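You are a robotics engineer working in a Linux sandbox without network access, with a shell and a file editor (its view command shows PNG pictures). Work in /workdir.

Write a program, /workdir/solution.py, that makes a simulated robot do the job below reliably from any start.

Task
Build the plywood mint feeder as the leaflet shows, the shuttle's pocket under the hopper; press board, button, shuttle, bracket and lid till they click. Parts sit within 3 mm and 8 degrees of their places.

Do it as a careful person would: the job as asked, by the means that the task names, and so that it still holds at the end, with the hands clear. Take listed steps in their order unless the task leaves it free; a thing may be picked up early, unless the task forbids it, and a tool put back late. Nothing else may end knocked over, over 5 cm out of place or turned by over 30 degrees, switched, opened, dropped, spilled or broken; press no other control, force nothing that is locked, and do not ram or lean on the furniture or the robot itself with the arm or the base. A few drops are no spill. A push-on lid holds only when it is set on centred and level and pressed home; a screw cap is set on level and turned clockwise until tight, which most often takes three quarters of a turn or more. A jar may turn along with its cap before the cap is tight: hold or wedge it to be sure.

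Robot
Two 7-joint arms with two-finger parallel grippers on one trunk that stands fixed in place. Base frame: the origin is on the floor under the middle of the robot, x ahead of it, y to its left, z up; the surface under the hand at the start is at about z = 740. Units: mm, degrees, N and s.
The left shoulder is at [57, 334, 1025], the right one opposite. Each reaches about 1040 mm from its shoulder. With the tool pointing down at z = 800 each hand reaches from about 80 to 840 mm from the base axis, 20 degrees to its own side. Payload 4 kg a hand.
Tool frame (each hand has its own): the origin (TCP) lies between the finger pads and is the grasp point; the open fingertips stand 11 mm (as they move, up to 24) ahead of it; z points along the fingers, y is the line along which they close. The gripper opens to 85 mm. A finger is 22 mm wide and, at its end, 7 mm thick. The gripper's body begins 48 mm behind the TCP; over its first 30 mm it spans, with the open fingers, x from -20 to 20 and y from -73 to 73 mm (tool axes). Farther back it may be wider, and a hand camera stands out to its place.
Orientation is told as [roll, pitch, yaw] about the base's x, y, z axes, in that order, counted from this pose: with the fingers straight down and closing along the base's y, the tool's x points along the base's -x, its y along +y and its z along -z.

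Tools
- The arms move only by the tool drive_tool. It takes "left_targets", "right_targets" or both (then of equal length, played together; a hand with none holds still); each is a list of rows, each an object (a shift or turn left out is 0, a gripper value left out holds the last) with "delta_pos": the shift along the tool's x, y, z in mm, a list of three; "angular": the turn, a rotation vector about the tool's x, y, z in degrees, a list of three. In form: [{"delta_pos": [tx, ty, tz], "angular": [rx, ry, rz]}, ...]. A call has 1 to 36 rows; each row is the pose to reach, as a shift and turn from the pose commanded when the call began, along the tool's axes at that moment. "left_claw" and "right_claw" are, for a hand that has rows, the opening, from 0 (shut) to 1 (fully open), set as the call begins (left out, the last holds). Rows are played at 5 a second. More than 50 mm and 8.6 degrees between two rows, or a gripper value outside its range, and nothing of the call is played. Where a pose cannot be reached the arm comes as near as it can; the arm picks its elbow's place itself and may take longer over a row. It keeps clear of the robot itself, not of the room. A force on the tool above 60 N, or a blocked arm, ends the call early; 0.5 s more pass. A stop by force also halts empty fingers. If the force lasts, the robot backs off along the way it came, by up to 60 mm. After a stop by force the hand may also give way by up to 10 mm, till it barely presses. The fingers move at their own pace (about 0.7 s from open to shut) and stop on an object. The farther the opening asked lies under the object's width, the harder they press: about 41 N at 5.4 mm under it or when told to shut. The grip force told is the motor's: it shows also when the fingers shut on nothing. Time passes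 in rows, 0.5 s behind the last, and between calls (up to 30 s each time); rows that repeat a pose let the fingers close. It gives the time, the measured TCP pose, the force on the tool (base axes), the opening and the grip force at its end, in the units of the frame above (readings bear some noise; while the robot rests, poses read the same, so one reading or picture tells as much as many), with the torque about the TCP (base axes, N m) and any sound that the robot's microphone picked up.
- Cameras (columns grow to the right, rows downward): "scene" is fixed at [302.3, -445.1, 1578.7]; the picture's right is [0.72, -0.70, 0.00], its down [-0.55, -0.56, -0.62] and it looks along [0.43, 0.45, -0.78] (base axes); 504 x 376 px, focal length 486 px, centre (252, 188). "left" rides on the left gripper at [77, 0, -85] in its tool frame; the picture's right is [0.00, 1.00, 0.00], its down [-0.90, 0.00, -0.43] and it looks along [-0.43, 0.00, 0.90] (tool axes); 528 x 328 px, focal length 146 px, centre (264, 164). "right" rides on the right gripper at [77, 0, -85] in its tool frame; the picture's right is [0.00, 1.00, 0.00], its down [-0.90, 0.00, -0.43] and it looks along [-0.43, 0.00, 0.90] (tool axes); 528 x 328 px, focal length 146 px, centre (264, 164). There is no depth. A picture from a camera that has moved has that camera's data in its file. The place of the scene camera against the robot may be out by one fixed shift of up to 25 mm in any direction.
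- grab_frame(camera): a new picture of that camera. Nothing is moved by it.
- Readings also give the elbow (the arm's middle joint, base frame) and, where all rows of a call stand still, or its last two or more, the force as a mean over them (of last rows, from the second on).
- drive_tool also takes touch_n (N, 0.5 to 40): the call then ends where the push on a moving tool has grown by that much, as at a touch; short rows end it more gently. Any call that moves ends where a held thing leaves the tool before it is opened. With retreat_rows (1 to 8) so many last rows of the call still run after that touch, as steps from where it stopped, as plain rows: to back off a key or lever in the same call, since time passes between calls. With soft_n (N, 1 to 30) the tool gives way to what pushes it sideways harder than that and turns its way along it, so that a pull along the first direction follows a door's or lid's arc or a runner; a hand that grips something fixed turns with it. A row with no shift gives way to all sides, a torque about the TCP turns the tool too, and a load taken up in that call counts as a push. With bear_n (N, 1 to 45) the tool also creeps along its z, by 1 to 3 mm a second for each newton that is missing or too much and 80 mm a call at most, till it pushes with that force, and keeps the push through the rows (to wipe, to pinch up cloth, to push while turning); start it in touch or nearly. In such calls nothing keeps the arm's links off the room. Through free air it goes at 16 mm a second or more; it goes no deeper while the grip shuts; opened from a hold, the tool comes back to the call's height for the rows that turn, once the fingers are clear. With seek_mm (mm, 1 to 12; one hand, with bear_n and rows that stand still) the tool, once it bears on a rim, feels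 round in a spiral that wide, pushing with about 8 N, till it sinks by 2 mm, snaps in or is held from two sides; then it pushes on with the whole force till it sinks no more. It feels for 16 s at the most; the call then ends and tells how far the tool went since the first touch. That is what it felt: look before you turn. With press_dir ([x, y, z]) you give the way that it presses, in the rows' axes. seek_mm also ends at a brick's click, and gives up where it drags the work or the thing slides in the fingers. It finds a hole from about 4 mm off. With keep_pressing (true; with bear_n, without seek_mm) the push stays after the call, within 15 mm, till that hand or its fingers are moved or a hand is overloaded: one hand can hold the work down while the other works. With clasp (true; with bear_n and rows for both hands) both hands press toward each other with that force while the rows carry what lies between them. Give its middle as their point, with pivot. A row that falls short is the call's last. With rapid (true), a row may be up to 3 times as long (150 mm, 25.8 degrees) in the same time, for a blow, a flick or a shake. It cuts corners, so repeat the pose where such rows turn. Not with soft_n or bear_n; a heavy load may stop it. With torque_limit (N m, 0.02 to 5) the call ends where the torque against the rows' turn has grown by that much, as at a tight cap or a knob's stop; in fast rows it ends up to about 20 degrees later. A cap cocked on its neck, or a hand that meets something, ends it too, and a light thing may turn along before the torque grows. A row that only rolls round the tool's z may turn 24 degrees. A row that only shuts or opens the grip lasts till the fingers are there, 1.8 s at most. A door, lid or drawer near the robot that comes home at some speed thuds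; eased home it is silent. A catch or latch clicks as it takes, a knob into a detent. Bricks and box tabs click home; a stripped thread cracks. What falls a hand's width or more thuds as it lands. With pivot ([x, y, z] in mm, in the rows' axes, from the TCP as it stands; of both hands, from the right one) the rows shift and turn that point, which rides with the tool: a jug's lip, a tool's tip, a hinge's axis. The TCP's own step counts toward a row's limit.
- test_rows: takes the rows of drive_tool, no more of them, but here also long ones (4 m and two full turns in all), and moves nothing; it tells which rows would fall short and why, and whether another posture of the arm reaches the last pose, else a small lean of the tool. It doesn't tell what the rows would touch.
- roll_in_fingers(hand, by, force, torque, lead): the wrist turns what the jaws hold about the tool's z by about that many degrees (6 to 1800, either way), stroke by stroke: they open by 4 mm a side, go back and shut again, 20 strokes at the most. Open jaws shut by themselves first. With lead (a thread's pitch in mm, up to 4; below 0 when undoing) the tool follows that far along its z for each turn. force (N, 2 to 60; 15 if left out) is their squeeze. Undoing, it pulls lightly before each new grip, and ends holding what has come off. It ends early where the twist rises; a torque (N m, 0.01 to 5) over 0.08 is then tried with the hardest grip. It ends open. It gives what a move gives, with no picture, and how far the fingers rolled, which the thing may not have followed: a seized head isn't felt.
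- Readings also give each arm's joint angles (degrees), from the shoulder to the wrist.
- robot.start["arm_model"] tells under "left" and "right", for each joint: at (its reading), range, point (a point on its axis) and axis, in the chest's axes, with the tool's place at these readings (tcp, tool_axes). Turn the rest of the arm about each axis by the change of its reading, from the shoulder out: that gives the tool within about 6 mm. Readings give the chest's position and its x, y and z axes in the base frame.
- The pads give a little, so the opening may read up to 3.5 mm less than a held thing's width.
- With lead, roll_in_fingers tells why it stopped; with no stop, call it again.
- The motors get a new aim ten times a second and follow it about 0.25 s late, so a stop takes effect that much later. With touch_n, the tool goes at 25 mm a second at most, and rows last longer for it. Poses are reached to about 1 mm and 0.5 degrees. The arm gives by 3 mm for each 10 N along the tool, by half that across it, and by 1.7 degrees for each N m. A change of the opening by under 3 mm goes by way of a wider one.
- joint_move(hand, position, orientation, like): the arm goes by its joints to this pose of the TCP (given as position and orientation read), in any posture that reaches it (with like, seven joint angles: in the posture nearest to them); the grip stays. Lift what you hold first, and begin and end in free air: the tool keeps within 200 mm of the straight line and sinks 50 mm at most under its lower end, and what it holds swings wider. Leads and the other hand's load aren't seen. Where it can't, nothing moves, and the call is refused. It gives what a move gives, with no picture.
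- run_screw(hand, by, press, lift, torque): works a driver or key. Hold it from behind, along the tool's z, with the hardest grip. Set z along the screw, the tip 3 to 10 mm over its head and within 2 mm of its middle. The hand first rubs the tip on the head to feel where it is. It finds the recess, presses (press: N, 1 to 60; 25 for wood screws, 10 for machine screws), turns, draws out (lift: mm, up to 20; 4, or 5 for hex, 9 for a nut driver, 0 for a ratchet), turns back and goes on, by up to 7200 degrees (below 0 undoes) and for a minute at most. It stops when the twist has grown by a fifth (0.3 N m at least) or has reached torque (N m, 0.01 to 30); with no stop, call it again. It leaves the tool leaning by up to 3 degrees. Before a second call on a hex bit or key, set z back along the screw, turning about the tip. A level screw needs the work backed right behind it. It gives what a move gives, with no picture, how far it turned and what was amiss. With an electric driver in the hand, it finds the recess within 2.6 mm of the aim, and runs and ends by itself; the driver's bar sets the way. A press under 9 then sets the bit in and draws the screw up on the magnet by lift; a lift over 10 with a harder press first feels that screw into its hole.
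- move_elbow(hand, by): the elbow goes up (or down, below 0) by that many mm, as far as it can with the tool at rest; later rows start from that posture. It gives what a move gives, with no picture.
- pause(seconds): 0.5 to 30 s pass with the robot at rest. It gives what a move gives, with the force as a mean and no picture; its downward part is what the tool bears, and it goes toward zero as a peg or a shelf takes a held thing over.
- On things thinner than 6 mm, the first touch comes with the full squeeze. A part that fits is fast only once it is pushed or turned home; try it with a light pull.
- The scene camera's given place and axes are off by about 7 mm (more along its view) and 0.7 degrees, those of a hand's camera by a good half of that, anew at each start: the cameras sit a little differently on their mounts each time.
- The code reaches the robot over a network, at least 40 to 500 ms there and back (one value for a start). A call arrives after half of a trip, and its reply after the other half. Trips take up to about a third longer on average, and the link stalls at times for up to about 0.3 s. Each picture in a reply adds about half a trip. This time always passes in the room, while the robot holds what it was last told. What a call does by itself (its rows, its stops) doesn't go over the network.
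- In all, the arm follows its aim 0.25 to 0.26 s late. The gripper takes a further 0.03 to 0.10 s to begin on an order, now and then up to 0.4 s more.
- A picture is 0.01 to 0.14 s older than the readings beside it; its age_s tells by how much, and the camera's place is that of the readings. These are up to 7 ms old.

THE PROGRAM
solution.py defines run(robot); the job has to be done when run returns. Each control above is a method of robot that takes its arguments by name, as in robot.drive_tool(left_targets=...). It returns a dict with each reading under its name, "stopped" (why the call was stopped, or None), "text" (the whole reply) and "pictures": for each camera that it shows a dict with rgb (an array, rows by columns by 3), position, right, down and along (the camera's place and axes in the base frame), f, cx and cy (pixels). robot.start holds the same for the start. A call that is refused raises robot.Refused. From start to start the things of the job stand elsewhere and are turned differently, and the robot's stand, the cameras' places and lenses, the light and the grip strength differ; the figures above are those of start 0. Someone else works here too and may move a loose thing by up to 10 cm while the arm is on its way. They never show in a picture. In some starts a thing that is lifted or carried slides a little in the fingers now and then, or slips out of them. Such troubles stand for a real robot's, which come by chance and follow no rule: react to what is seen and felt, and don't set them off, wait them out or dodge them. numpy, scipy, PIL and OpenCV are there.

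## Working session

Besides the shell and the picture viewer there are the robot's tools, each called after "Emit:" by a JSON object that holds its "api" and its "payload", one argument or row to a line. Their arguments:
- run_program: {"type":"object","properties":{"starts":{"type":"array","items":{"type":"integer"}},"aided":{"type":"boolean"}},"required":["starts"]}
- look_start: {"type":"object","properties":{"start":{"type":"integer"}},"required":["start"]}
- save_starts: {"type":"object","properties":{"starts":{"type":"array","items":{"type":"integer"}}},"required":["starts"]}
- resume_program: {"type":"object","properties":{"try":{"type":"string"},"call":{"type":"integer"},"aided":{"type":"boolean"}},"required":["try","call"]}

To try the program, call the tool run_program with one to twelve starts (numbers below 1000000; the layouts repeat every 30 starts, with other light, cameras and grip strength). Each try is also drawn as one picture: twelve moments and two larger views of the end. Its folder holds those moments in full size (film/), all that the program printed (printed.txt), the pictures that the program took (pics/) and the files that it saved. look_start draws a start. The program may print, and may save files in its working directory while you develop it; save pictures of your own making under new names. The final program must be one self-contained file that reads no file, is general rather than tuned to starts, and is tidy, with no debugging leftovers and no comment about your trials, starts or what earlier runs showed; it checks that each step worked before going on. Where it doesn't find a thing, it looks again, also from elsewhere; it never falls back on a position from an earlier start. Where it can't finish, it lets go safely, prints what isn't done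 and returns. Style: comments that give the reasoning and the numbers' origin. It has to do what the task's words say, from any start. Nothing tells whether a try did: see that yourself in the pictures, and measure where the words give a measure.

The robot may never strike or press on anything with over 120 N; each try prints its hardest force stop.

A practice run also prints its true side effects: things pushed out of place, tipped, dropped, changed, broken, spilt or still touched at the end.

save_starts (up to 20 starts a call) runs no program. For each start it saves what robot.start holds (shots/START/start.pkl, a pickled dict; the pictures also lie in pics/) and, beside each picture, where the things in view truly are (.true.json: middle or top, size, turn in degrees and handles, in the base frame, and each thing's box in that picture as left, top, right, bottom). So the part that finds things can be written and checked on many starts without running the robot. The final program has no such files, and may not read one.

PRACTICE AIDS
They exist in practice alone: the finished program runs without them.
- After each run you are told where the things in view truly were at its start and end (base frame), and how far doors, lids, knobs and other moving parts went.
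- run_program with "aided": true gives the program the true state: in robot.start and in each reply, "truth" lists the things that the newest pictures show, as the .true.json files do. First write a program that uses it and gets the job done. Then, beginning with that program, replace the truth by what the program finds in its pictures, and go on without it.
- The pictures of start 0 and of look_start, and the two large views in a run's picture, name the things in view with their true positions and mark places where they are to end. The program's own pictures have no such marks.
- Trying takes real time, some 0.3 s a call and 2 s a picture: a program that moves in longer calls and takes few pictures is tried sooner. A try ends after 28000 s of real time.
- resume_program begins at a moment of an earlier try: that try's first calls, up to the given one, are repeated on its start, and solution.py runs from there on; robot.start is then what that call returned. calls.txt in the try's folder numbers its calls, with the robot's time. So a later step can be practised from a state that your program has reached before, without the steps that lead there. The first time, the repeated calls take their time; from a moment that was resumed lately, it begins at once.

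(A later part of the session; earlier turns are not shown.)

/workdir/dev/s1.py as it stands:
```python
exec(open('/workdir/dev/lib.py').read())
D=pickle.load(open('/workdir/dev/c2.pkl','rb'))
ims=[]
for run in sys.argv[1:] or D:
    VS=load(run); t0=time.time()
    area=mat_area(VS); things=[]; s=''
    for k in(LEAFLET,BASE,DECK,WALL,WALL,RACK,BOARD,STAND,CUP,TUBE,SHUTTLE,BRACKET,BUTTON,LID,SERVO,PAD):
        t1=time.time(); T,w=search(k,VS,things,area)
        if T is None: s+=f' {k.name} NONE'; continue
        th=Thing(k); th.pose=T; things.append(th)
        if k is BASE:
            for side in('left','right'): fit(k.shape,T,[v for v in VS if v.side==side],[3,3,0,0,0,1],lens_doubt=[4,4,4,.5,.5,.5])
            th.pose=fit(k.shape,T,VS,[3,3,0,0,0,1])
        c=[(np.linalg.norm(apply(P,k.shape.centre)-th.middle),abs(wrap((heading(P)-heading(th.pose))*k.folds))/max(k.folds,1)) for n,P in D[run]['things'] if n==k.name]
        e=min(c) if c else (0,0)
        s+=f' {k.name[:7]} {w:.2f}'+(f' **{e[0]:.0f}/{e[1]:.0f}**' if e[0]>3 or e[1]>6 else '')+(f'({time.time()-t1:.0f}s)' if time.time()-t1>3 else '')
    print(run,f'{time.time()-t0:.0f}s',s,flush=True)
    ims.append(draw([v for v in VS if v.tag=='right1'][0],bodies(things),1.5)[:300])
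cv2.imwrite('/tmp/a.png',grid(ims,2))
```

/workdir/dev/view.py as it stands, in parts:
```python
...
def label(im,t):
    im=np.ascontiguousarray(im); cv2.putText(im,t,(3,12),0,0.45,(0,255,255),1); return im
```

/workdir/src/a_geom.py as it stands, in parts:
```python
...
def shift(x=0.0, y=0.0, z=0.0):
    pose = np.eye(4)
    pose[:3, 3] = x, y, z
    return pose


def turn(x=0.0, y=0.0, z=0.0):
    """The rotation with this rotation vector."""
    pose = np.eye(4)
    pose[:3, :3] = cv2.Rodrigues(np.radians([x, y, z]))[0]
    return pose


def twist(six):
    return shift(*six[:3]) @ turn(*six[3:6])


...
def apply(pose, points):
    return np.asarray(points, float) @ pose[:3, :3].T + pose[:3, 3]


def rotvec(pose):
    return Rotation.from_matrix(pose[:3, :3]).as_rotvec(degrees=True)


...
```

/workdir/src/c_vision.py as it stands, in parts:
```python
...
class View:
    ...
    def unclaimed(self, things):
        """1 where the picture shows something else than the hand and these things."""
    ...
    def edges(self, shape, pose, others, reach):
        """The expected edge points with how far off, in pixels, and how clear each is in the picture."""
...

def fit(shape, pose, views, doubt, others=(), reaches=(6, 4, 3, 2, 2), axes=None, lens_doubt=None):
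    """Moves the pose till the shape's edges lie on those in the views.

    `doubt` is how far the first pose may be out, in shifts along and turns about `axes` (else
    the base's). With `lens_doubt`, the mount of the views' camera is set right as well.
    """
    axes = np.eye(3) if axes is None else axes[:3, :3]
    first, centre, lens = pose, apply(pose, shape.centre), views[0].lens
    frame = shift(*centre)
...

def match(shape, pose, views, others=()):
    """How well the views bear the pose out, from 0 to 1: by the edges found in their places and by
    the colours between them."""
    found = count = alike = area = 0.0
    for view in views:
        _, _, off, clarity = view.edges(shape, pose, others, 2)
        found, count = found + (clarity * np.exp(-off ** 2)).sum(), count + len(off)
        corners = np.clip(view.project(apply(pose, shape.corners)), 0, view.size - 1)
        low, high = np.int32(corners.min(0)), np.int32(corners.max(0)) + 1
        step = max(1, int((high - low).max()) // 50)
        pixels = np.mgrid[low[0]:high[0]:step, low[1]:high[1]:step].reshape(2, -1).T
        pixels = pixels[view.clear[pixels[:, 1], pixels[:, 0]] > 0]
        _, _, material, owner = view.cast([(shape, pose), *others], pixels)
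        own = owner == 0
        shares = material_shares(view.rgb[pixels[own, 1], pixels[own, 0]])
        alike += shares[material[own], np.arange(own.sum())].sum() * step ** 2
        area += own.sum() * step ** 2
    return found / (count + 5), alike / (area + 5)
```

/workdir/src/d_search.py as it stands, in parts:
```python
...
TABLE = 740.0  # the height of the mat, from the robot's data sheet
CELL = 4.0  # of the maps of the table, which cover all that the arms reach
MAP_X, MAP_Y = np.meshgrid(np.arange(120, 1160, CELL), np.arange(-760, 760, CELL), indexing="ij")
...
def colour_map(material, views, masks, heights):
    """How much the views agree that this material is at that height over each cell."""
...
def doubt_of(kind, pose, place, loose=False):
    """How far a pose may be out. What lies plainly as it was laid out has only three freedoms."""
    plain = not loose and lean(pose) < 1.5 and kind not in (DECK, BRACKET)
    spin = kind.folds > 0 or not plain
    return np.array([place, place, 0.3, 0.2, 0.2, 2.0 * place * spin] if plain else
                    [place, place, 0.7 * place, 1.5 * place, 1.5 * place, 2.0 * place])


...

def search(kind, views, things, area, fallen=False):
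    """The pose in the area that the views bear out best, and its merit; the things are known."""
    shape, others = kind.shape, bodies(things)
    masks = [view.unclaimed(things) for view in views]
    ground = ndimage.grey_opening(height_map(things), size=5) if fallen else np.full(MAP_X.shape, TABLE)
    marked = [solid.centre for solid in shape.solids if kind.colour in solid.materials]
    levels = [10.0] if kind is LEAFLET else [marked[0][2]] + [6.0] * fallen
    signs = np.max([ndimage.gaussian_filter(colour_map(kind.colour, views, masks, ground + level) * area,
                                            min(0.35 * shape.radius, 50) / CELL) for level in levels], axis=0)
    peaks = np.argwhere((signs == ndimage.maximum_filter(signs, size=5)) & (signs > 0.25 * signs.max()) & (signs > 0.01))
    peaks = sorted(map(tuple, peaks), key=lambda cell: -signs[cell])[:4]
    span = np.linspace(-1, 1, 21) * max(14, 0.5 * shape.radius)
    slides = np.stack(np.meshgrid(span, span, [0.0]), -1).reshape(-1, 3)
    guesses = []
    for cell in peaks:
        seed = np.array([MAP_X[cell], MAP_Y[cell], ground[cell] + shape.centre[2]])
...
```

View /tmp/a.png

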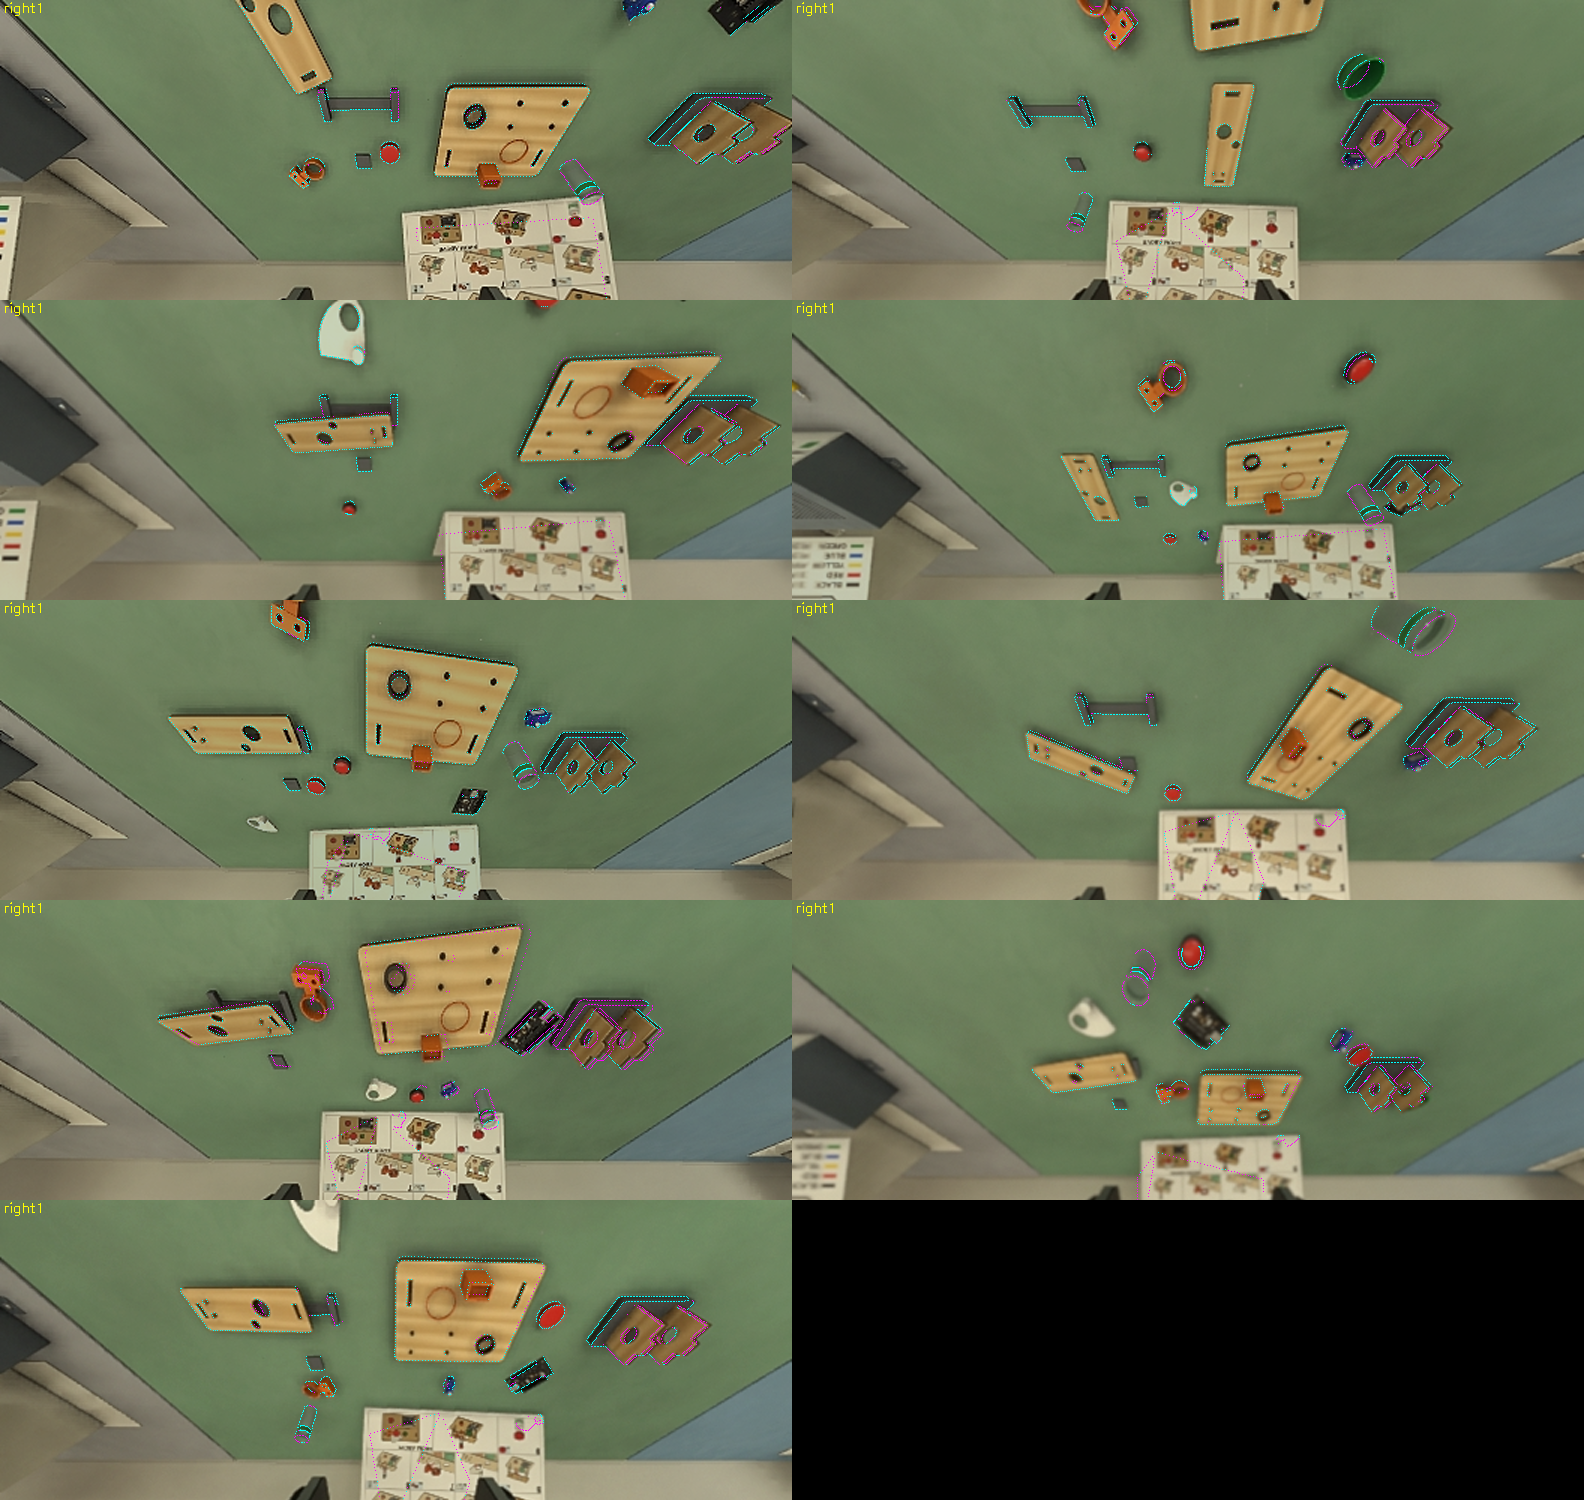

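```bash
cd /workdir; python3 - <<'E'
s=open('src/c_vision.py').read()
i=s.index('def fit(shape'); j=s.index('def match(shape')
s=s[:i]+'''def edge_equations(view, shape, pose, others, reach, axes):
    """Least squares for one view. The unknowns are the shift and turn of the shape about its centre,
    along `axes`, and those of the camera on its mount."""
    points, across, off, clarity = view.edges(shape, pose, others, reach)
    local = apply(inv(view.pose), points)
    # How a pixel moves across its edge as the point moves in the camera's frame.
    rate = np.c_[across, -(across * local[:, :2]).sum(1) / local[:, 2]] * view.focal / local[:, 2:]
    moved, lever = rate @ view.pose[:3, :3].T @ axes, (points - apply(pose, shape.centre)) @ axes
    slope = np.c_[moved, np.radians(np.cross(lever, moved)), -rate, -np.radians(np.cross(local, rate))]
    # Neighbouring points share their errors: a view is worth 60 points of 0.3 pixels at most.
    weight = clarity / (1 + (off / max(0.4, reach / 3)) ** 2) / 0.3 ** 2 * 60 / (60 + len(off))
    return slope.T @ (slope * weight[:, None]), slope.T @ (weight * off)


def nudged(shape, pose, change, axes):
    frame = shift(*apply(pose, shape.centre))
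    frame[:3, :3] = axes
    return frame @ twist(change) @ inv(frame) @ pose


def fit(shape, pose, views, doubt, others=(), reaches=(6, 4, 3, 2, 2), axes=np.eye(3)):
    """Moves the pose till the shape's edges lie on those in the views.

    `doubt` is how far the given pose may be out, in shifts along and turns about `axes`. Each
    round looks for the edges within its reach, in pixels.
    """
    trust, change = np.maximum(doubt, 1e-3) ** -2.0, np.zeros(6)
    for reach in reaches:
        system, pull, now = np.diag(trust), -trust * change, nudged(shape, pose, change, axes)
        for view in views:
            matrix, vector = edge_equations(view, shape, now, others, reach, axes)
            system, pull = system + matrix[:6, :6], pull + vector[:6]
        change += np.linalg.solve(system, pull)
    return nudged(shape, pose, change, axes)


def calibrate(things, doubts, views, reaches):
    """Fits the things and the mounts of the cameras together. A mount may be out by some 5 mm and
    0.4 degrees; that shows because the views look at the same things from many sides."""
    lenses = list(dict.fromkeys(view.lens for view in views))
    trust = np.maximum(np.concatenate([*doubts, *[(5, 5, 5, 0.4, 0.4, 0.4)] * len(lenses)]), 1e-3) ** -2.0
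    firsts, count = [thing.pose for thing in things], len(things)
    change = np.array([np.zeros(6)] * count + [np.r_[each.error[:3, 3], rotvec(each.error)] for each in lenses])
    for reach in reaches:
        system, pull = np.diag(trust), -trust * change.ravel()
        for (k, thing), view in itertools.product(enumerate(things), views):
            others = [other.body for other in things if other is not thing]
            matrix, vector = edge_equations(view, *thing.body, others, reach, np.eye(3))
            rows = np.r_[6 * k + np.arange(6), 6 * (count + lenses.index(view.lens)) + np.arange(6)]
            system[np.ix_(rows, rows)] += matrix
            pull[rows] += vector
        change += np.linalg.solve(system, pull).reshape(-1, 6)
        for thing, first, six in zip(things, firsts, change):
            thing.pose = nudged(thing.kind.shape, first, six, np.eye(3))
        for lens, six in zip(lenses, change[count:]):
            lens.error = twist(six)


'''+s[j:]
open('src/c_vision.py','w').write(s)
s=open('src/d_search.py').read()
s=s.replace("    levels = [10.0] if kind is LEAFLET else [marked[0][2]] + [6.0] * fallen\n","    levels = [marked[0][2]] + [6.0] * fallen\n")
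s=s.replace('''def search(kind''','''def find_leaflet(views, area):
    """The leaflet is the largest pale patch on the mat, and its foot is that patch's long near edge."""
    pale = (colour_map(WHITE, views, [view.unclaimed([]) for view in views], TABLE) > 0.3) & area
    labels, count = ndimage.label(ndimage.binary_opening(ndimage.binary_closing(pale, iterations=2)))
    sizes = np.bincount(labels.ravel())[1:]
    if not count or sizes.max() * CELL ** 2 < 100 ** 2:
        return None
    cells = np.c_[MAP_X.ravel(), MAP_Y.ravel(), np.zeros(MAP_X.size)][labels.ravel() == 1 + sizes.argmax()]
    options = []
    for yaw in range(-150, -29, 2):
        across, back, _ = apply(turn(z=-yaw), cells).T
        front = np.percentile(back, 0.5)
        foot = across[back < front + 20]
        middle = np.percentile(foot, [2, 98]).mean()
        options.append((len(foot), turn(z=yaw) @ shift(middle, front - LEAFLET.shape.low[1], TABLE)))
    pose = max(options, key=lambda option: option[0])[1]
    return fit(LEAFLET.shape, pose, views, (10, 10, 0, 0, 0, 3), reaches=(8, 5, 3))


def search(kind''')
open('src/d_search.py','w').write(s)
s=open('dev/s1.py').read()
s=s.replace("T,w=search(k,VS,things,area)","T,w=search(k,VS,things,area) if k is not LEAFLET else (find_leaflet(VS,area),0)")
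i=s.index("        if k is BASE:"); j=s.index("        c=[(")
s=s[:i]+"        if k is BASE: calibrate([th],[[4,4,0,0,0,2]],VS,(8,6,5,4,3,3,2,2))\n"+s[j:]
s=s.replace("    print(run,f'{time","""    L0=[VS[k].lens.error for k in(0,-1)]; t1=time.time(); use=[t for t in things if t.kind not in(LEAFLET,TUBE,STAND,PAD)]
    calibrate(use,[doubt_of(t.kind,t.pose,2) for t in use],VS,(3,2,2)); s+=f' cal {time.time()-t1:.0f}s'
    for a,k in zip(L0,(0,-1)): s+=f' {(VS[k].lens.error-a)[:3,3]}'
    print(run,f'{time""")
open('dev/s1.py','w').write(s)
E
export OMP_NUM_THREADS=1 OPENBLAS_NUM_THREADS=1; (python3 dev/s1.py 008_start2 009_start5 009_start13 009_start0 > /tmp/o1 2>&1 &  python3 dev/s1.py 009_start9 009_start16 009_start1 009_start10 009_start19 > /tmp/o2 2>&1; wait); cat /tmp/o1 /tmp/o2
```

```text
008_start2 30s  leaflet 0.00 **4/1** base 0.54(4s) deck 0.92(6s) wall 0.47 wall 0.37 rack 0.64 board 0.66 deck st 0.56 cup 0.72 tube 0.52 shuttle 0.74 bracket 0.66 button 0.73 lid 0.86 servo 0.60 bracket 0.68 cal 1s [-0.82 -0.91  0.17] [ 0.3  -0.81  0.94]
009_start5 29s  leaflet 0.00 **6/2** base 0.54 **4/0**(3s) deck 0.78(5s) wall 0.55 **4/0** wall 0.46 **4/0** rack 0.71 **3/0** board 0.61 **5/0** deck st 0.54 cup 0.60 **3/0** tube 0.56 shuttle 0.77 bracket 0.65 **3/0** button 0.72 lid 0.74 **4/0** servo 0.56 bracket 0.60 cal 2s [-1.15  0.64 -1.81] [ 2.79  0.89 -0.76]
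009_start13 30s  leaflet 0.00 base 0.47 **4/0**(4s) deck 0.79 **6/1**(6s) wall 0.46 wall 0.35 rack 0.47 board 0.54 deck st 0.55 cup 0.71 tube 0.55 **4/0** shuttle 0.78 **3/0** bracket 0.75 button 0.71 lid 0.79 servo 0.46 bracket 0.64 cal 2s [-1.29 -1.    1.14] [ 0.22 -0.98  1.46]
009_start0 35s  leaflet 0.00 **4/0** base 0.46(4s) deck 0.90(8s) wall 0.57 wall 0.47 rack 0.78 board 0.67(3s) deck st 0.47 cup 0.75 tube 0.64 shuttle 0.79 bracket 0.61 button 0.72 lid 0.75 servo 0.54 bracket 0.63 cal 2s [ 0.21 -0.12  0.77] [ 0.69 -0.09  0.61]
009_start9 30s  leaflet 0.00 **5/0** base 0.68 **4/0**(4s) deck 0.87 **4/0**(6s) wall 0.60 wall 0.58 rack 0.79 board 0.73(3s) deck st 0.55 cup 0.76 tube 0.63 **4/0** shuttle 0.65 **4/0** bracket 0.57 **4/0** button 0.75 lid 0.85 servo 0.68 **3/0** bracket 0.64 cal 1s [-0.51 -1.11  2.09] [ 0.03 -1.28  1.48]
009_start16 29s  leaflet 0.00 base 0.47(3s) deck 0.80(6s) wall 0.47 wall 0.46 rack 0.58 board 0.55 deck st 0.46 cup 0.63 tube 0.56 shuttle 0.75 bracket 0.63 button 0.72 lid 0.78 servo 0.42 bracket 0.32 cal 2s [-0.1  -0.52 -0.13] [-0.26  0.05 -0.16]
009_start1 31s  leaflet 0.00 **5/2** base 0.28 **5/0**(3s) deck 0.75 **5/0**(6s) wall 0.48 **3/0** wall 0.50 **4/0** rack 0.66 **4/0** board 0.65 **4/0**(3s) deck st 0.36 cup 0.67 **3/0** tube 0.56 **4/0** shuttle 0.74 **3/0** bracket 0.57 **5/0** button 0.67 **5/0** lid 0.80 servo 0.63 bracket 0.68 cal 2s [-0.09 -0.18  2.33] [ 1.36 -1.1   2.04]
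009_start10 34s  leaflet 0.00 **5/0** base 0.35(4s) deck 0.74(6s) wall 0.54 wall 0.49 rack 0.72 board 0.53 deck stand NONE cup 0.59 tube 0.38 shuttle 0.72 bracket 0.55 button 0.54 lid 0.81 servo 0.59 bracket 0.54 cal 2s [ 1.43 -0.74  0.93] [-2.3  -2.17  0.14]
009_start19 27s  leaflet 0.00 base 0.40 **4/0**(4s) deck 0.81 **3/0**(6s) wall 0.42 **5/1** wall 0.39 **5/0** rack 0.51 board 0.54 deck st 0.28 cup 0.69 **3/0** tube 0.58 shuttle 0.81 bracket 0.70 button 0.68 lid 0.73 **4/0** servo 0.62 **4/0** bracket 0.61 cal 1s [ 0.2   1.54 -2.2 ] [ 0.62  1.83 -1.35]
```

```bash
cd /workdir && ls && wc -l src/* && cat src/a_geom.py
```

```text
dev
pics
runs
shots
solution.py
src
start0
  217 src/a_geom.py
  189 src/b_parts.py
  294 src/c_vision.py
  192 src/d_search.py
  892 total
"""Builds the plywood mint feeder with two arms and their hand cameras.

Every thing on the mat has a small solid model. The models are matched to the pictures, first by
colour and then by their edges, and the same models keep the hands clear of the work.
"""
import functools
import itertools
import math

import cv2
import numpy as np
from scipy import ndimage
from scipy.spatial import ConvexHull
from scipy.spatial.transform import Rotation

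# ---------------------------------------------------------------------------
# Poses: 4 x 4 matrices, in mm and degrees
# ---------------------------------------------------------------------------

UP = np.array([0.0, 0.0, 1.0])
TOOL_DOWN = np.diag([-1.0, 1.0, -1.0, 1.0])  # the tool at orientation [0, 0, 0]


def shift(x=0.0, y=0.0, z=0.0):
    pose = np.eye(4)
    pose[:3, 3] = x, y, z
    return pose


def turn(x=0.0, y=0.0, z=0.0):
    """The rotation with this rotation vector."""
    pose = np.eye(4)
    pose[:3, :3] = cv2.Rodrigues(np.radians([x, y, z]))[0]
    return pose


def twist(six):
    return shift(*six[:3]) @ turn(*six[3:6])


def inv(pose):
    out = np.eye(4)
    out[:3, :3] = pose[:3, :3].T
    out[:3, 3] = -pose[:3, :3].T @ pose[:3, 3]
    return out


def apply(pose, points):
    return np.asarray(points, float) @ pose[:3, :3].T + pose[:3, 3]


def rotvec(pose):
    return Rotation.from_matrix(pose[:3, :3]).as_rotvec(degrees=True)


def gap(a, b):
    """Distance and angle between two poses."""
    return np.linalg.norm(a[:3, 3] - b[:3, 3]), np.linalg.norm(rotvec(inv(a) @ b))


def heading(pose):
    return math.degrees(math.atan2(pose[1, 0], pose[0, 0]))


def lean(pose):
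    """Angle between the pose's z and the vertical."""
    return math.degrees(math.acos(np.clip(pose[2, 2], -1, 1)))


def wrap(angle):
    return (angle + 180.0) % 360.0 - 180.0


def unit(v):
    return v / np.maximum(np.linalg.norm(v, axis=-1, keepdims=True), 1e-9)


def swing(a, b):
    """The shortest rotation that takes the unit vector a to b."""
    axis = np.cross(a, b)
    if np.linalg.norm(axis) < 1e-6:
        axis = np.cross(a, np.eye(3)[np.argmin(np.abs(a))])
    return turn(*(unit(axis) * math.degrees(math.acos(np.clip(np.dot(a, b), -1, 1)))))


def between(a, b, share):
    """The pose that share of the way from a to b."""
    out = a @ turn(*(rotvec(inv(a) @ b) * share))
    out[:3, 3] = a[:3, 3] + share * (b[:3, 3] - a[:3, 3])
    return out


# ---------------------------------------------------------------------------
# Shapes: convex solids with convex holes, which rays can be cast at
# ---------------------------------------------------------------------------

MAT, WOOD, BURNT, ORANGE, RED, WHITE, BLUE, GREEN, BLACK, STEEL, GREY, GLASS, HAND = range(13)


def circle(radius, x=0.0, y=0.0, corners=24):
    """A polygon with the circle's mean radius."""
    angles = 2 * np.pi * np.arange(corners) / corners
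    radius = radius * (1 + (np.pi / corners) ** 2 / 3)
    return np.c_[x + radius * np.cos(angles), y + radius * np.sin(angles)]


def rectangle(length, width, x=0.0, y=0.0, radius=0.0):
    points = []
    for k, (sx, sy) in enumerate(((1, 1), (-1, 1), (-1, -1), (1, -1))):
        for angle in np.radians(90 * k + np.linspace(0, 90, 5)) if radius else [0.0]:
            points.append((x + sx * (length / 2 - radius) + radius * np.cos(angle),
                           y + sy * (width / 2 - radius) + radius * np.sin(angle)))
    return np.array(points)


class Solid:
    """A convex outline (anticlockwise) drawn from z0 to z1, where it may have become another."""

    def __init__(self, outline, z0, z1, material=MAT, upper=None, side=None, holes=(), pose=None):
        pose = np.eye(4) if pose is None else pose
        count = len(outline)
        low = apply(pose, np.c_[outline, np.full(count, z0)])
        high = apply(pose, np.c_[outline if upper is None else upper, np.full(count, z1)])
        low_next, high_next = np.roll(low, -1, 0), np.roll(high, -1, 0)
        sides = unit(np.cross(low_next - low + high_next - high, high - low))
        top = np.tile(pose[:3, 2], (count, 1))
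        self.normals = np.r_[sides, -top[:1], top[:1]]
        self.offsets = (self.normals * np.r_[low, low[:1], high[:1]]).sum(1)
        self.side = material if side is None else side
        self.materials = np.r_[np.full(count, self.side), material, material]
        self.corners = np.r_[low, high]
        self.centre = self.corners.mean(0)
        self.radius = np.linalg.norm(self.corners - self.centre, axis=1).max()
        self.holes = holes
        # An edge is its two ends and the normals of the two faces that meet in it.
        self.edges = np.concatenate([np.stack([low, low_next, sides, -top], 1),
                                     np.stack([high, high_next, sides, top], 1),
                                     np.stack([low, high, sides, np.roll(sides, 1, 0)], 1)])
        for hole in holes:
            edges = hole.edges.copy()
            edges[:, 2] *= -1
            edges[2 * len(edges) // 3:, 3] *= -1
            self.edges = np.r_[self.edges, edges]

    def span(self, origin, rays):
        """Where the rays enter and leave the convex body, and through which faces."""
        rate = rays @ self.normals.T
        rate[np.abs(rate) < 1e-9] = 1e-9
        reach = (self.offsets - self.normals @ origin) / rate
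        entry, leave = np.where(rate < 0, reach, -1e9), np.where(rate > 0, reach, 1e9)
        face_in, face_out, rows = entry.argmax(1), leave.argmin(1), np.arange(len(rays))
        return entry[rows, face_in], leave[rows, face_out], face_in, face_out

    def cast(self, origin, rays):
        near, far, face, _ = self.span(origin, rays)
        normal, material = self.normals[face], self.materials[face]
        for hole in self.holes:
            hole_near, hole_far, _, face = hole.span(origin, rays)
            through = (hole_near <= near + 1e-3) & (hole_far > near)
            near = np.where(through, hole_far + 1e-3, near)
            normal[through], material[through] = -hole.normals[face[through]], self.side
        return np.where((near < far) & (near > 0), near, np.inf), normal, material

    def depth_of(self, points):
        """How far the points lie outside (below 0: inside); holes count as filled."""
        return (points @ self.normals.T - self.offsets).max(1)


class Shape:
    def __init__(self, *solids):
        self.solids = solids
        self.edges = np.concatenate([s.edges for s in solids])
        self.corners = np.concatenate([s.corners for s in solids])
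        self.low, self.high = self.corners.min(0), self.corners.max(0)
        self.centre = (self.low + self.high) / 2
        self.radius = np.linalg.norm(self.corners - self.centre, axis=1).max()

    def depth_of(self, points):
        return np.min([solid.depth_of(points) for solid in self.solids], axis=0)

    def skin(self):
        """Points on the surface, close enough that nothing 6 mm thick passes between them."""
        points = [self.corners]
        for solid in self.solids:
            spacing = 4.0 if solid.radius < 30 else 6.0 if solid.radius < 50 else 8.0
            for a, b, c in solid.corners[ConvexHull(solid.corners).simplices]:
                count = int(max(np.linalg.norm(b - a), np.linalg.norm(c - a)) / spacing * 2) + 2
                s, t = np.mgrid[0:1:count * 1j, 0:1:count * 1j].reshape(2, -1, 1)
                face = (a + s * (b - a) + t * (c - a))[(s + t <= 1.001).ravel()]
                points.append(face[np.unique(np.round(face / spacing), axis=0, return_index=True)[1]])
        points = np.concatenate(points)
        return points[np.unique(np.round(points / 3), axis=0, return_index=True)[1]]


def cast(scene, origin, rays):
    """First hits of unit rays in a list of (shape, pose): distance, normal, material, list index."""
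    distance, normal = np.full(len(rays), np.inf), np.tile(UP, (len(rays), 1))
    material, owner = np.full(len(rays), MAT), np.full(len(rays), -1)

    def aimed_at(body, start, directions):
        towards = body.centre - start
        return towards @ towards - np.maximum(directions @ towards, 0) ** 2 <= body.radius ** 2

    for index, (shape, pose) in enumerate(scene):
        start, local = apply(inv(pose), origin), rays @ pose[:3, :3]
        if not aimed_at(shape, start, local).any():
            continue
        for solid in shape.solids:
            rows = np.flatnonzero(aimed_at(solid, start, local))
            if len(rows):
                far, faces, stuff = solid.cast(start, local[rows])
                first = far < distance[rows]
                rows = rows[first]
                distance[rows], normal[rows] = far[first], faces[first] @ pose[:3, :3].T
                material[rows], owner[rows] = stuff[first], index
    return distance, normal, material, owner
```

```bash
cd /workdir && cat src/b_parts.py
```

```text
# ---------------------------------------------------------------------------
# The kit. Sizes are measured from close pictures of the parts, to about 0.3 mm. Each frame has
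# its origin in the part's foot and its axes along those of the finished feeder.
# ---------------------------------------------------------------------------

ON_EDGE = turn(*[120 / 3 ** 0.5] * 3)  # draws an outline in the y-z plane, and its depth along x


def rod(radius, z0, z1, material=MAT, x=0.0, y=0.0, **more):
    return Solid(circle(radius, x, y, 24 if radius > 4 else 12), z0, z1, material, **more)


def block(length, width, z0, z1, material=MAT, x=0.0, y=0.0, radius=0.0, **more):
    return Solid(rectangle(length, width, x, y, radius), z0, z1, material, **more)


def outline_round(*point_lists):
    points = np.concatenate(point_lists)
    return points[ConvexHull(points).vertices]


def arc(radius, first, last, count, x=0.0, y=0.0):
    angles = np.radians(np.linspace(first, last, count))
    return np.c_[x + radius * np.cos(angles), y + radius * np.sin(angles)]


class Pinch:
    """Where the pads may close on a part: the middle between them, the line and the width.

    The fingertips go `depth` past the middle. With no line, any line across the part's z will do.
    A pinch that is not `good` serves only where no good one is free.
    """

    def __init__(self, middle, line, width, depth, good=True):
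        self.middle, self.width, self.depth, self.good = np.array(middle, float), width, depth, good
        self.line = None if line is None else np.array(line, float)


class Kind:
    """A sort of thing: its shape, the colour that it is found by and how it can be gripped.

    `folds` is 0 for a round thing, 2 for one that is the same after a half turn, else 1.
    """

    def __init__(self, name, shape, colour, folds=1, pinches=(), rests=()):
        self.name, self.shape, self.colour, self.folds = name, shape, colour, folds
        self.pinches = pinches
        self.rests = [np.eye(4), *rests]  # how it is laid out, over the level of the mat

    def falls(self):
        """The other ways it can come to lie: on the faces of its hull that its weight is over."""
        shape = self.shape
        steps = [np.linspace(a, b, 25) for a, b in zip(shape.low, shape.high)]
        cells = np.stack(np.meshgrid(*steps), -1).reshape(-1, 3)
        weight = cells[shape.depth_of(cells) < 0].mean(0)
        faces = ConvexHull(shape.corners).equations
        heights = -(faces[:, :3] @ weight + faces[:, 3])
        downs, poses = [-UP], []
        for face, height in sorted(zip(faces, heights), key=lambda pair: pair[1]):
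            down = face[:3]
            turns = range(0, 360, 360 // self.folds if self.folds else 5)
            same = np.array([apply(turn(z=angle), down) for angle in turns])
            if (faces[:, :3] @ (weight + height * down) + faces[:, 3]).max() < 0.05 \
                    and (same @ np.array(downs).T).max() < math.cos(math.radians(20)):
                downs.append(down)
                poses.append(shift(z=-face[3]) @ swing(down, -UP))
        return poses


X_LINE, Y_LINE = (1, 0, 0), (0, 1, 0)

BASE = Kind("base", Shape(
    block(190, 140, 0, 15, WOOD, radius=8, side=BURNT,
          holes=[block(6.4, 32.4, 4, 15, x=x, y=34) for x in (-76, 76)]),
    rod(21, 15, 17, ORANGE, -31, 22, holes=[rod(19.3, 15, 17, x=-31, y=22)]),
    rod(15, 15, 25, BLACK, 52, -36, holes=[rod(10.8, 15, 25, x=52, y=-36)]),
    block(29, 18, 15, 59, ORANGE, 5.5, 53, holes=[block(24.5, 14, 49, 59, x=5.5, y=53)]),
    *[rod(radius, z0, z1, BLACK, x, y) for x in (-69, -7) for y in (-20, -52)
      for radius, z0, z1 in ((3.5, 15, 19), (1.3, 19, 23))]),
    WOOD, pinches=[Pinch((5.5, 53, 42), Y_LINE, 18, 12), Pinch((5.5, 53, 42), X_LINE, 29, 12, False)])

BOARD = Kind("board", Shape(
    block(72, 54, 0, 1.6, BLACK,
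          holes=[rod(2.1, 0, 1.6, x=x, y=y) for x in (-31, 31) for y in (-16, 16)]),
    block(15.4, 12, 1.6, 8.2, STEEL, -29.8, -1.6),
    *[block(46.6, 6, 1.6, 10, BLACK, y=y) for y in (-23.8, 23.8)]),
    BLACK, pinches=[Pinch((x, 0, 4), Y_LINE, 54, 4, x == 0) for x in (0, -16, 16)])

BUTTON = Kind("button", Shape(
    rod(10, 0, 10, BLACK), rod(15.3, 10, 17.6, BLACK), rod(11.6, 17.6, 20.5, RED),
    Solid(circle(11.6), 20.5, 23, RED, upper=circle(5))),
    RED, 0, [Pinch((0, 0, 14), None, 30.6, 2.5)])

CUP = Kind("cup", Shape(
    Solid(circle(18.3), 0, 24.5, GREEN, upper=circle(21.9),
          holes=[Solid(circle(17.5), 2, 24.5, upper=circle(20.7))]),
    rod(22.5, 24.5, 30, GREEN, holes=[rod(20.7, 24.5, 30)])),
    GREEN, 0, [Pinch((0, 0, 26), None, 45, 6)])

SERVO = Kind("servo", Shape(
    block(22.5, 12, 0, 22, BLUE), block(32, 12, 16.2, 18.1, BLUE),
    rod(5, 22, 29.5, BLUE, -5.5), rod(2.3, 29.5, 34, WHITE, -5.5)),
    BLUE, pinches=[Pinch((0, 0, 17), Y_LINE, 12, 4.5), Pinch((0, 0, 17), X_LINE, 32, 4.5, False)])

WALL = Kind("wall", Shape(
    Solid(rectangle(58, 58, 0, 40), -3, 3, WOOD, side=BURNT, pose=ON_EDGE,
          holes=[rod(11, -3, 3, y=40, pose=ON_EDGE)]),
    Solid(outline_round(rectangle(20, 6, 0, 72), rectangle(15.5, 9, 0, 73.5)), -3, 3, WOOD,
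          side=BURNT, pose=ON_EDGE),
    Solid(rectangle(32, 11, 0, 5.5), -3, 3, WOOD, side=BURNT, pose=ON_EDGE)),
    WOOD, 2, [Pinch((0, 0, 62), X_LINE, 6, 8), Pinch((0, 0, 54), Y_LINE, 58, 8, False)],
    rests=[shift(z=4)])  # the rack's slots end 4 mm over the mat

DECK = Kind("deck", Shape(
    block(176, 58, 0, 6, WOOD, radius=5, side=BURNT,
          holes=[block(6.6, 20.6, 0, 6, x=-76), block(6.6, 20.6, 0, 6, x=76),
                 rod(12.5, 0, 6, x=-22, y=-4), rod(7, 0, 6, y=19)]),
    *[rod(2.9, 6, 14, WOOD, 58, y, side=BURNT) for y in (5, -13)]),
    WOOD, pinches=[Pinch((x, 0, 3), Y_LINE, 58, 5, x == 0) for x in (0, -20, 20, -45, 45)],
    # It may lie on its 12 mm stand, or hang off it with an end or with a long side.
    rests=[shift(z=12), shift(z=9) @ turn(y=6), shift(z=9) @ turn(y=-6),
           shift(z=10) @ turn(x=19), shift(z=10) @ turn(x=-19)])

SHUTTLE = Kind("shuttle", Shape(
    Solid(outline_round(arc(15.3, -148, -54, 9, 22, -23), arc(47.3, -46.3, 34.4, 14),
                        arc(7.8, 115, 210, 8)), 0, 4.8, WHITE, holes=[rod(11.7, 0, 4.8, x=22, y=-23)]),
    rod(7.4, 4.8, 17.6, WHITE)),
    WHITE, pinches=[Pinch((0, 0, 12), None, 15, 5.5)])

BRACKET = Kind("bracket", Shape(
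    rod(17.5, 7, 21, ORANGE, holes=[rod(15.5, 8, 21), rod(11.7, 7, 8.01)]),
    block(16, 34, 0, 20, ORANGE, 36, radius=2, holes=[rod(3.2, 0, 20, x=36, y=y) for y in (-9, 9)]),
    block(14, 14, 7, 16, ORANGE, 22.5)),
    ORANGE, pinches=[Pinch((36, 0, 12), Y_LINE, 34, 5.5), Pinch((0, 0, 14), Y_LINE, 35, 5, False)],
    rests=[shift(z=-4.4) @ turn(y=-8.5)])  # the ring's weight tips it off its block

TUBE = Kind("tube", Shape(rod(14, 0, 60, GLASS), rod(14, 60, 71.5, GREEN), rod(14, 71.5, 85, GLASS)),
            GREEN, 0, [Pinch((0, 0, 62), None, 28, 12), Pinch((0, 0, 45), None, 28, 12, False)])

LID = Kind("lid", Shape(rod(16.7, 0, 11.8, RED)), RED, 0, [Pinch((0, 0, 6), None, 34, 5)])

# Things that are no part of the feeder, and stay where they are.
LEAFLET = Kind("leaflet", Shape(
    Solid(np.array([(-96.0, 0), (96, 0), (39, 265)]), -210, 210, WHITE, pose=ON_EDGE)), WHITE)
RACK = Kind("rack", Shape(block(100, 68, 0, 15, GREY, radius=5)), GREY, 2)
STAND = Kind("deck stand", Shape(block(10, 38, 0, 12, GREY, -50), block(10, 38, 0, 12, GREY, 50),
                                 block(90, 12, 0, 4, GREY)), GREY, 2)
PAD = Kind("bracket pad", Shape(block(26, 26, 0, 6.5, GREY)), GREY, 2)


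# ---------------------------------------------------------------------------
# The hand, in its tool frame: the data sheet's figures, the rest measured from the other camera
# ---------------------------------------------------------------------------

def tip_reach(opening):
    """How far the fingertips stand ahead of the TCP: 11 mm open and 24 shut, on a 57 mm link."""
    return math.sqrt(57.15 ** 2 - (opening / 2 - 5.5) ** 2) - 32.6


@functools.lru_cache(None)
def hand_shape(opening):
    """The hand at a whole number of mm of opening. The first four solids are the two fingers."""
    inner, tip = opening / 2, tip_reach(opening)
    knee = (inner + 31, tip - 46)
    outer = math.hypot(60, 0.45 * inner)  # the outer links' elbows spread from 60 to 63 mm
    fingers, links = [], []
    for side in (1, -1):
        def plate(half, *corners):
            return Solid(outline_round(np.array(corners) * (side, 1)), -half, half, HAND, pose=ON_EDGE)

        fingers += [plate(11, (inner, tip), (inner + 7.5, tip), (inner + 7.5, tip - 38), (inner, tip - 38)),
                    plate(11, (inner + 7.5, tip - 6), (inner + 14, tip - 8), (inner + 14, tip - 38),
                          (inner + 7.5, tip - 38))]
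        links += [plate(14, (inner, tip - 38), (inner + 16, tip - 38), knee, (inner + 31, tip - 58),
                        (inner + 2, tip - 52)),
                  plate(20, (inner + 2, tip - 46), (inner + 16, tip - 44), (22, -78), (6, -84)),
                  plate(13, knee, (inner + 35, tip - 54), (outer + 6, -92), (30, -100),
                        (inner + 18, tip - 54))]
    palm = np.array([(20.0, -48), (-20, -48), (-41, -78), (-38, -100), (38, -100), (41, -78)])
    return Shape(*fingers, *links, Solid(outline_round(palm), -21, 21, HAND, pose=ON_EDGE),
                 rod(39, -190, -98, HAND), block(28, 36, -128, -78, HAND, -44))


# These ride behind or round the camera, so they are in the way but never in its picture.
WRIST = Shape(block(66, 46, -128, -79, HAND, 69), block(50, 112, -192, -124, HAND, 61),
              rod(47, -340, -190, HAND))
```

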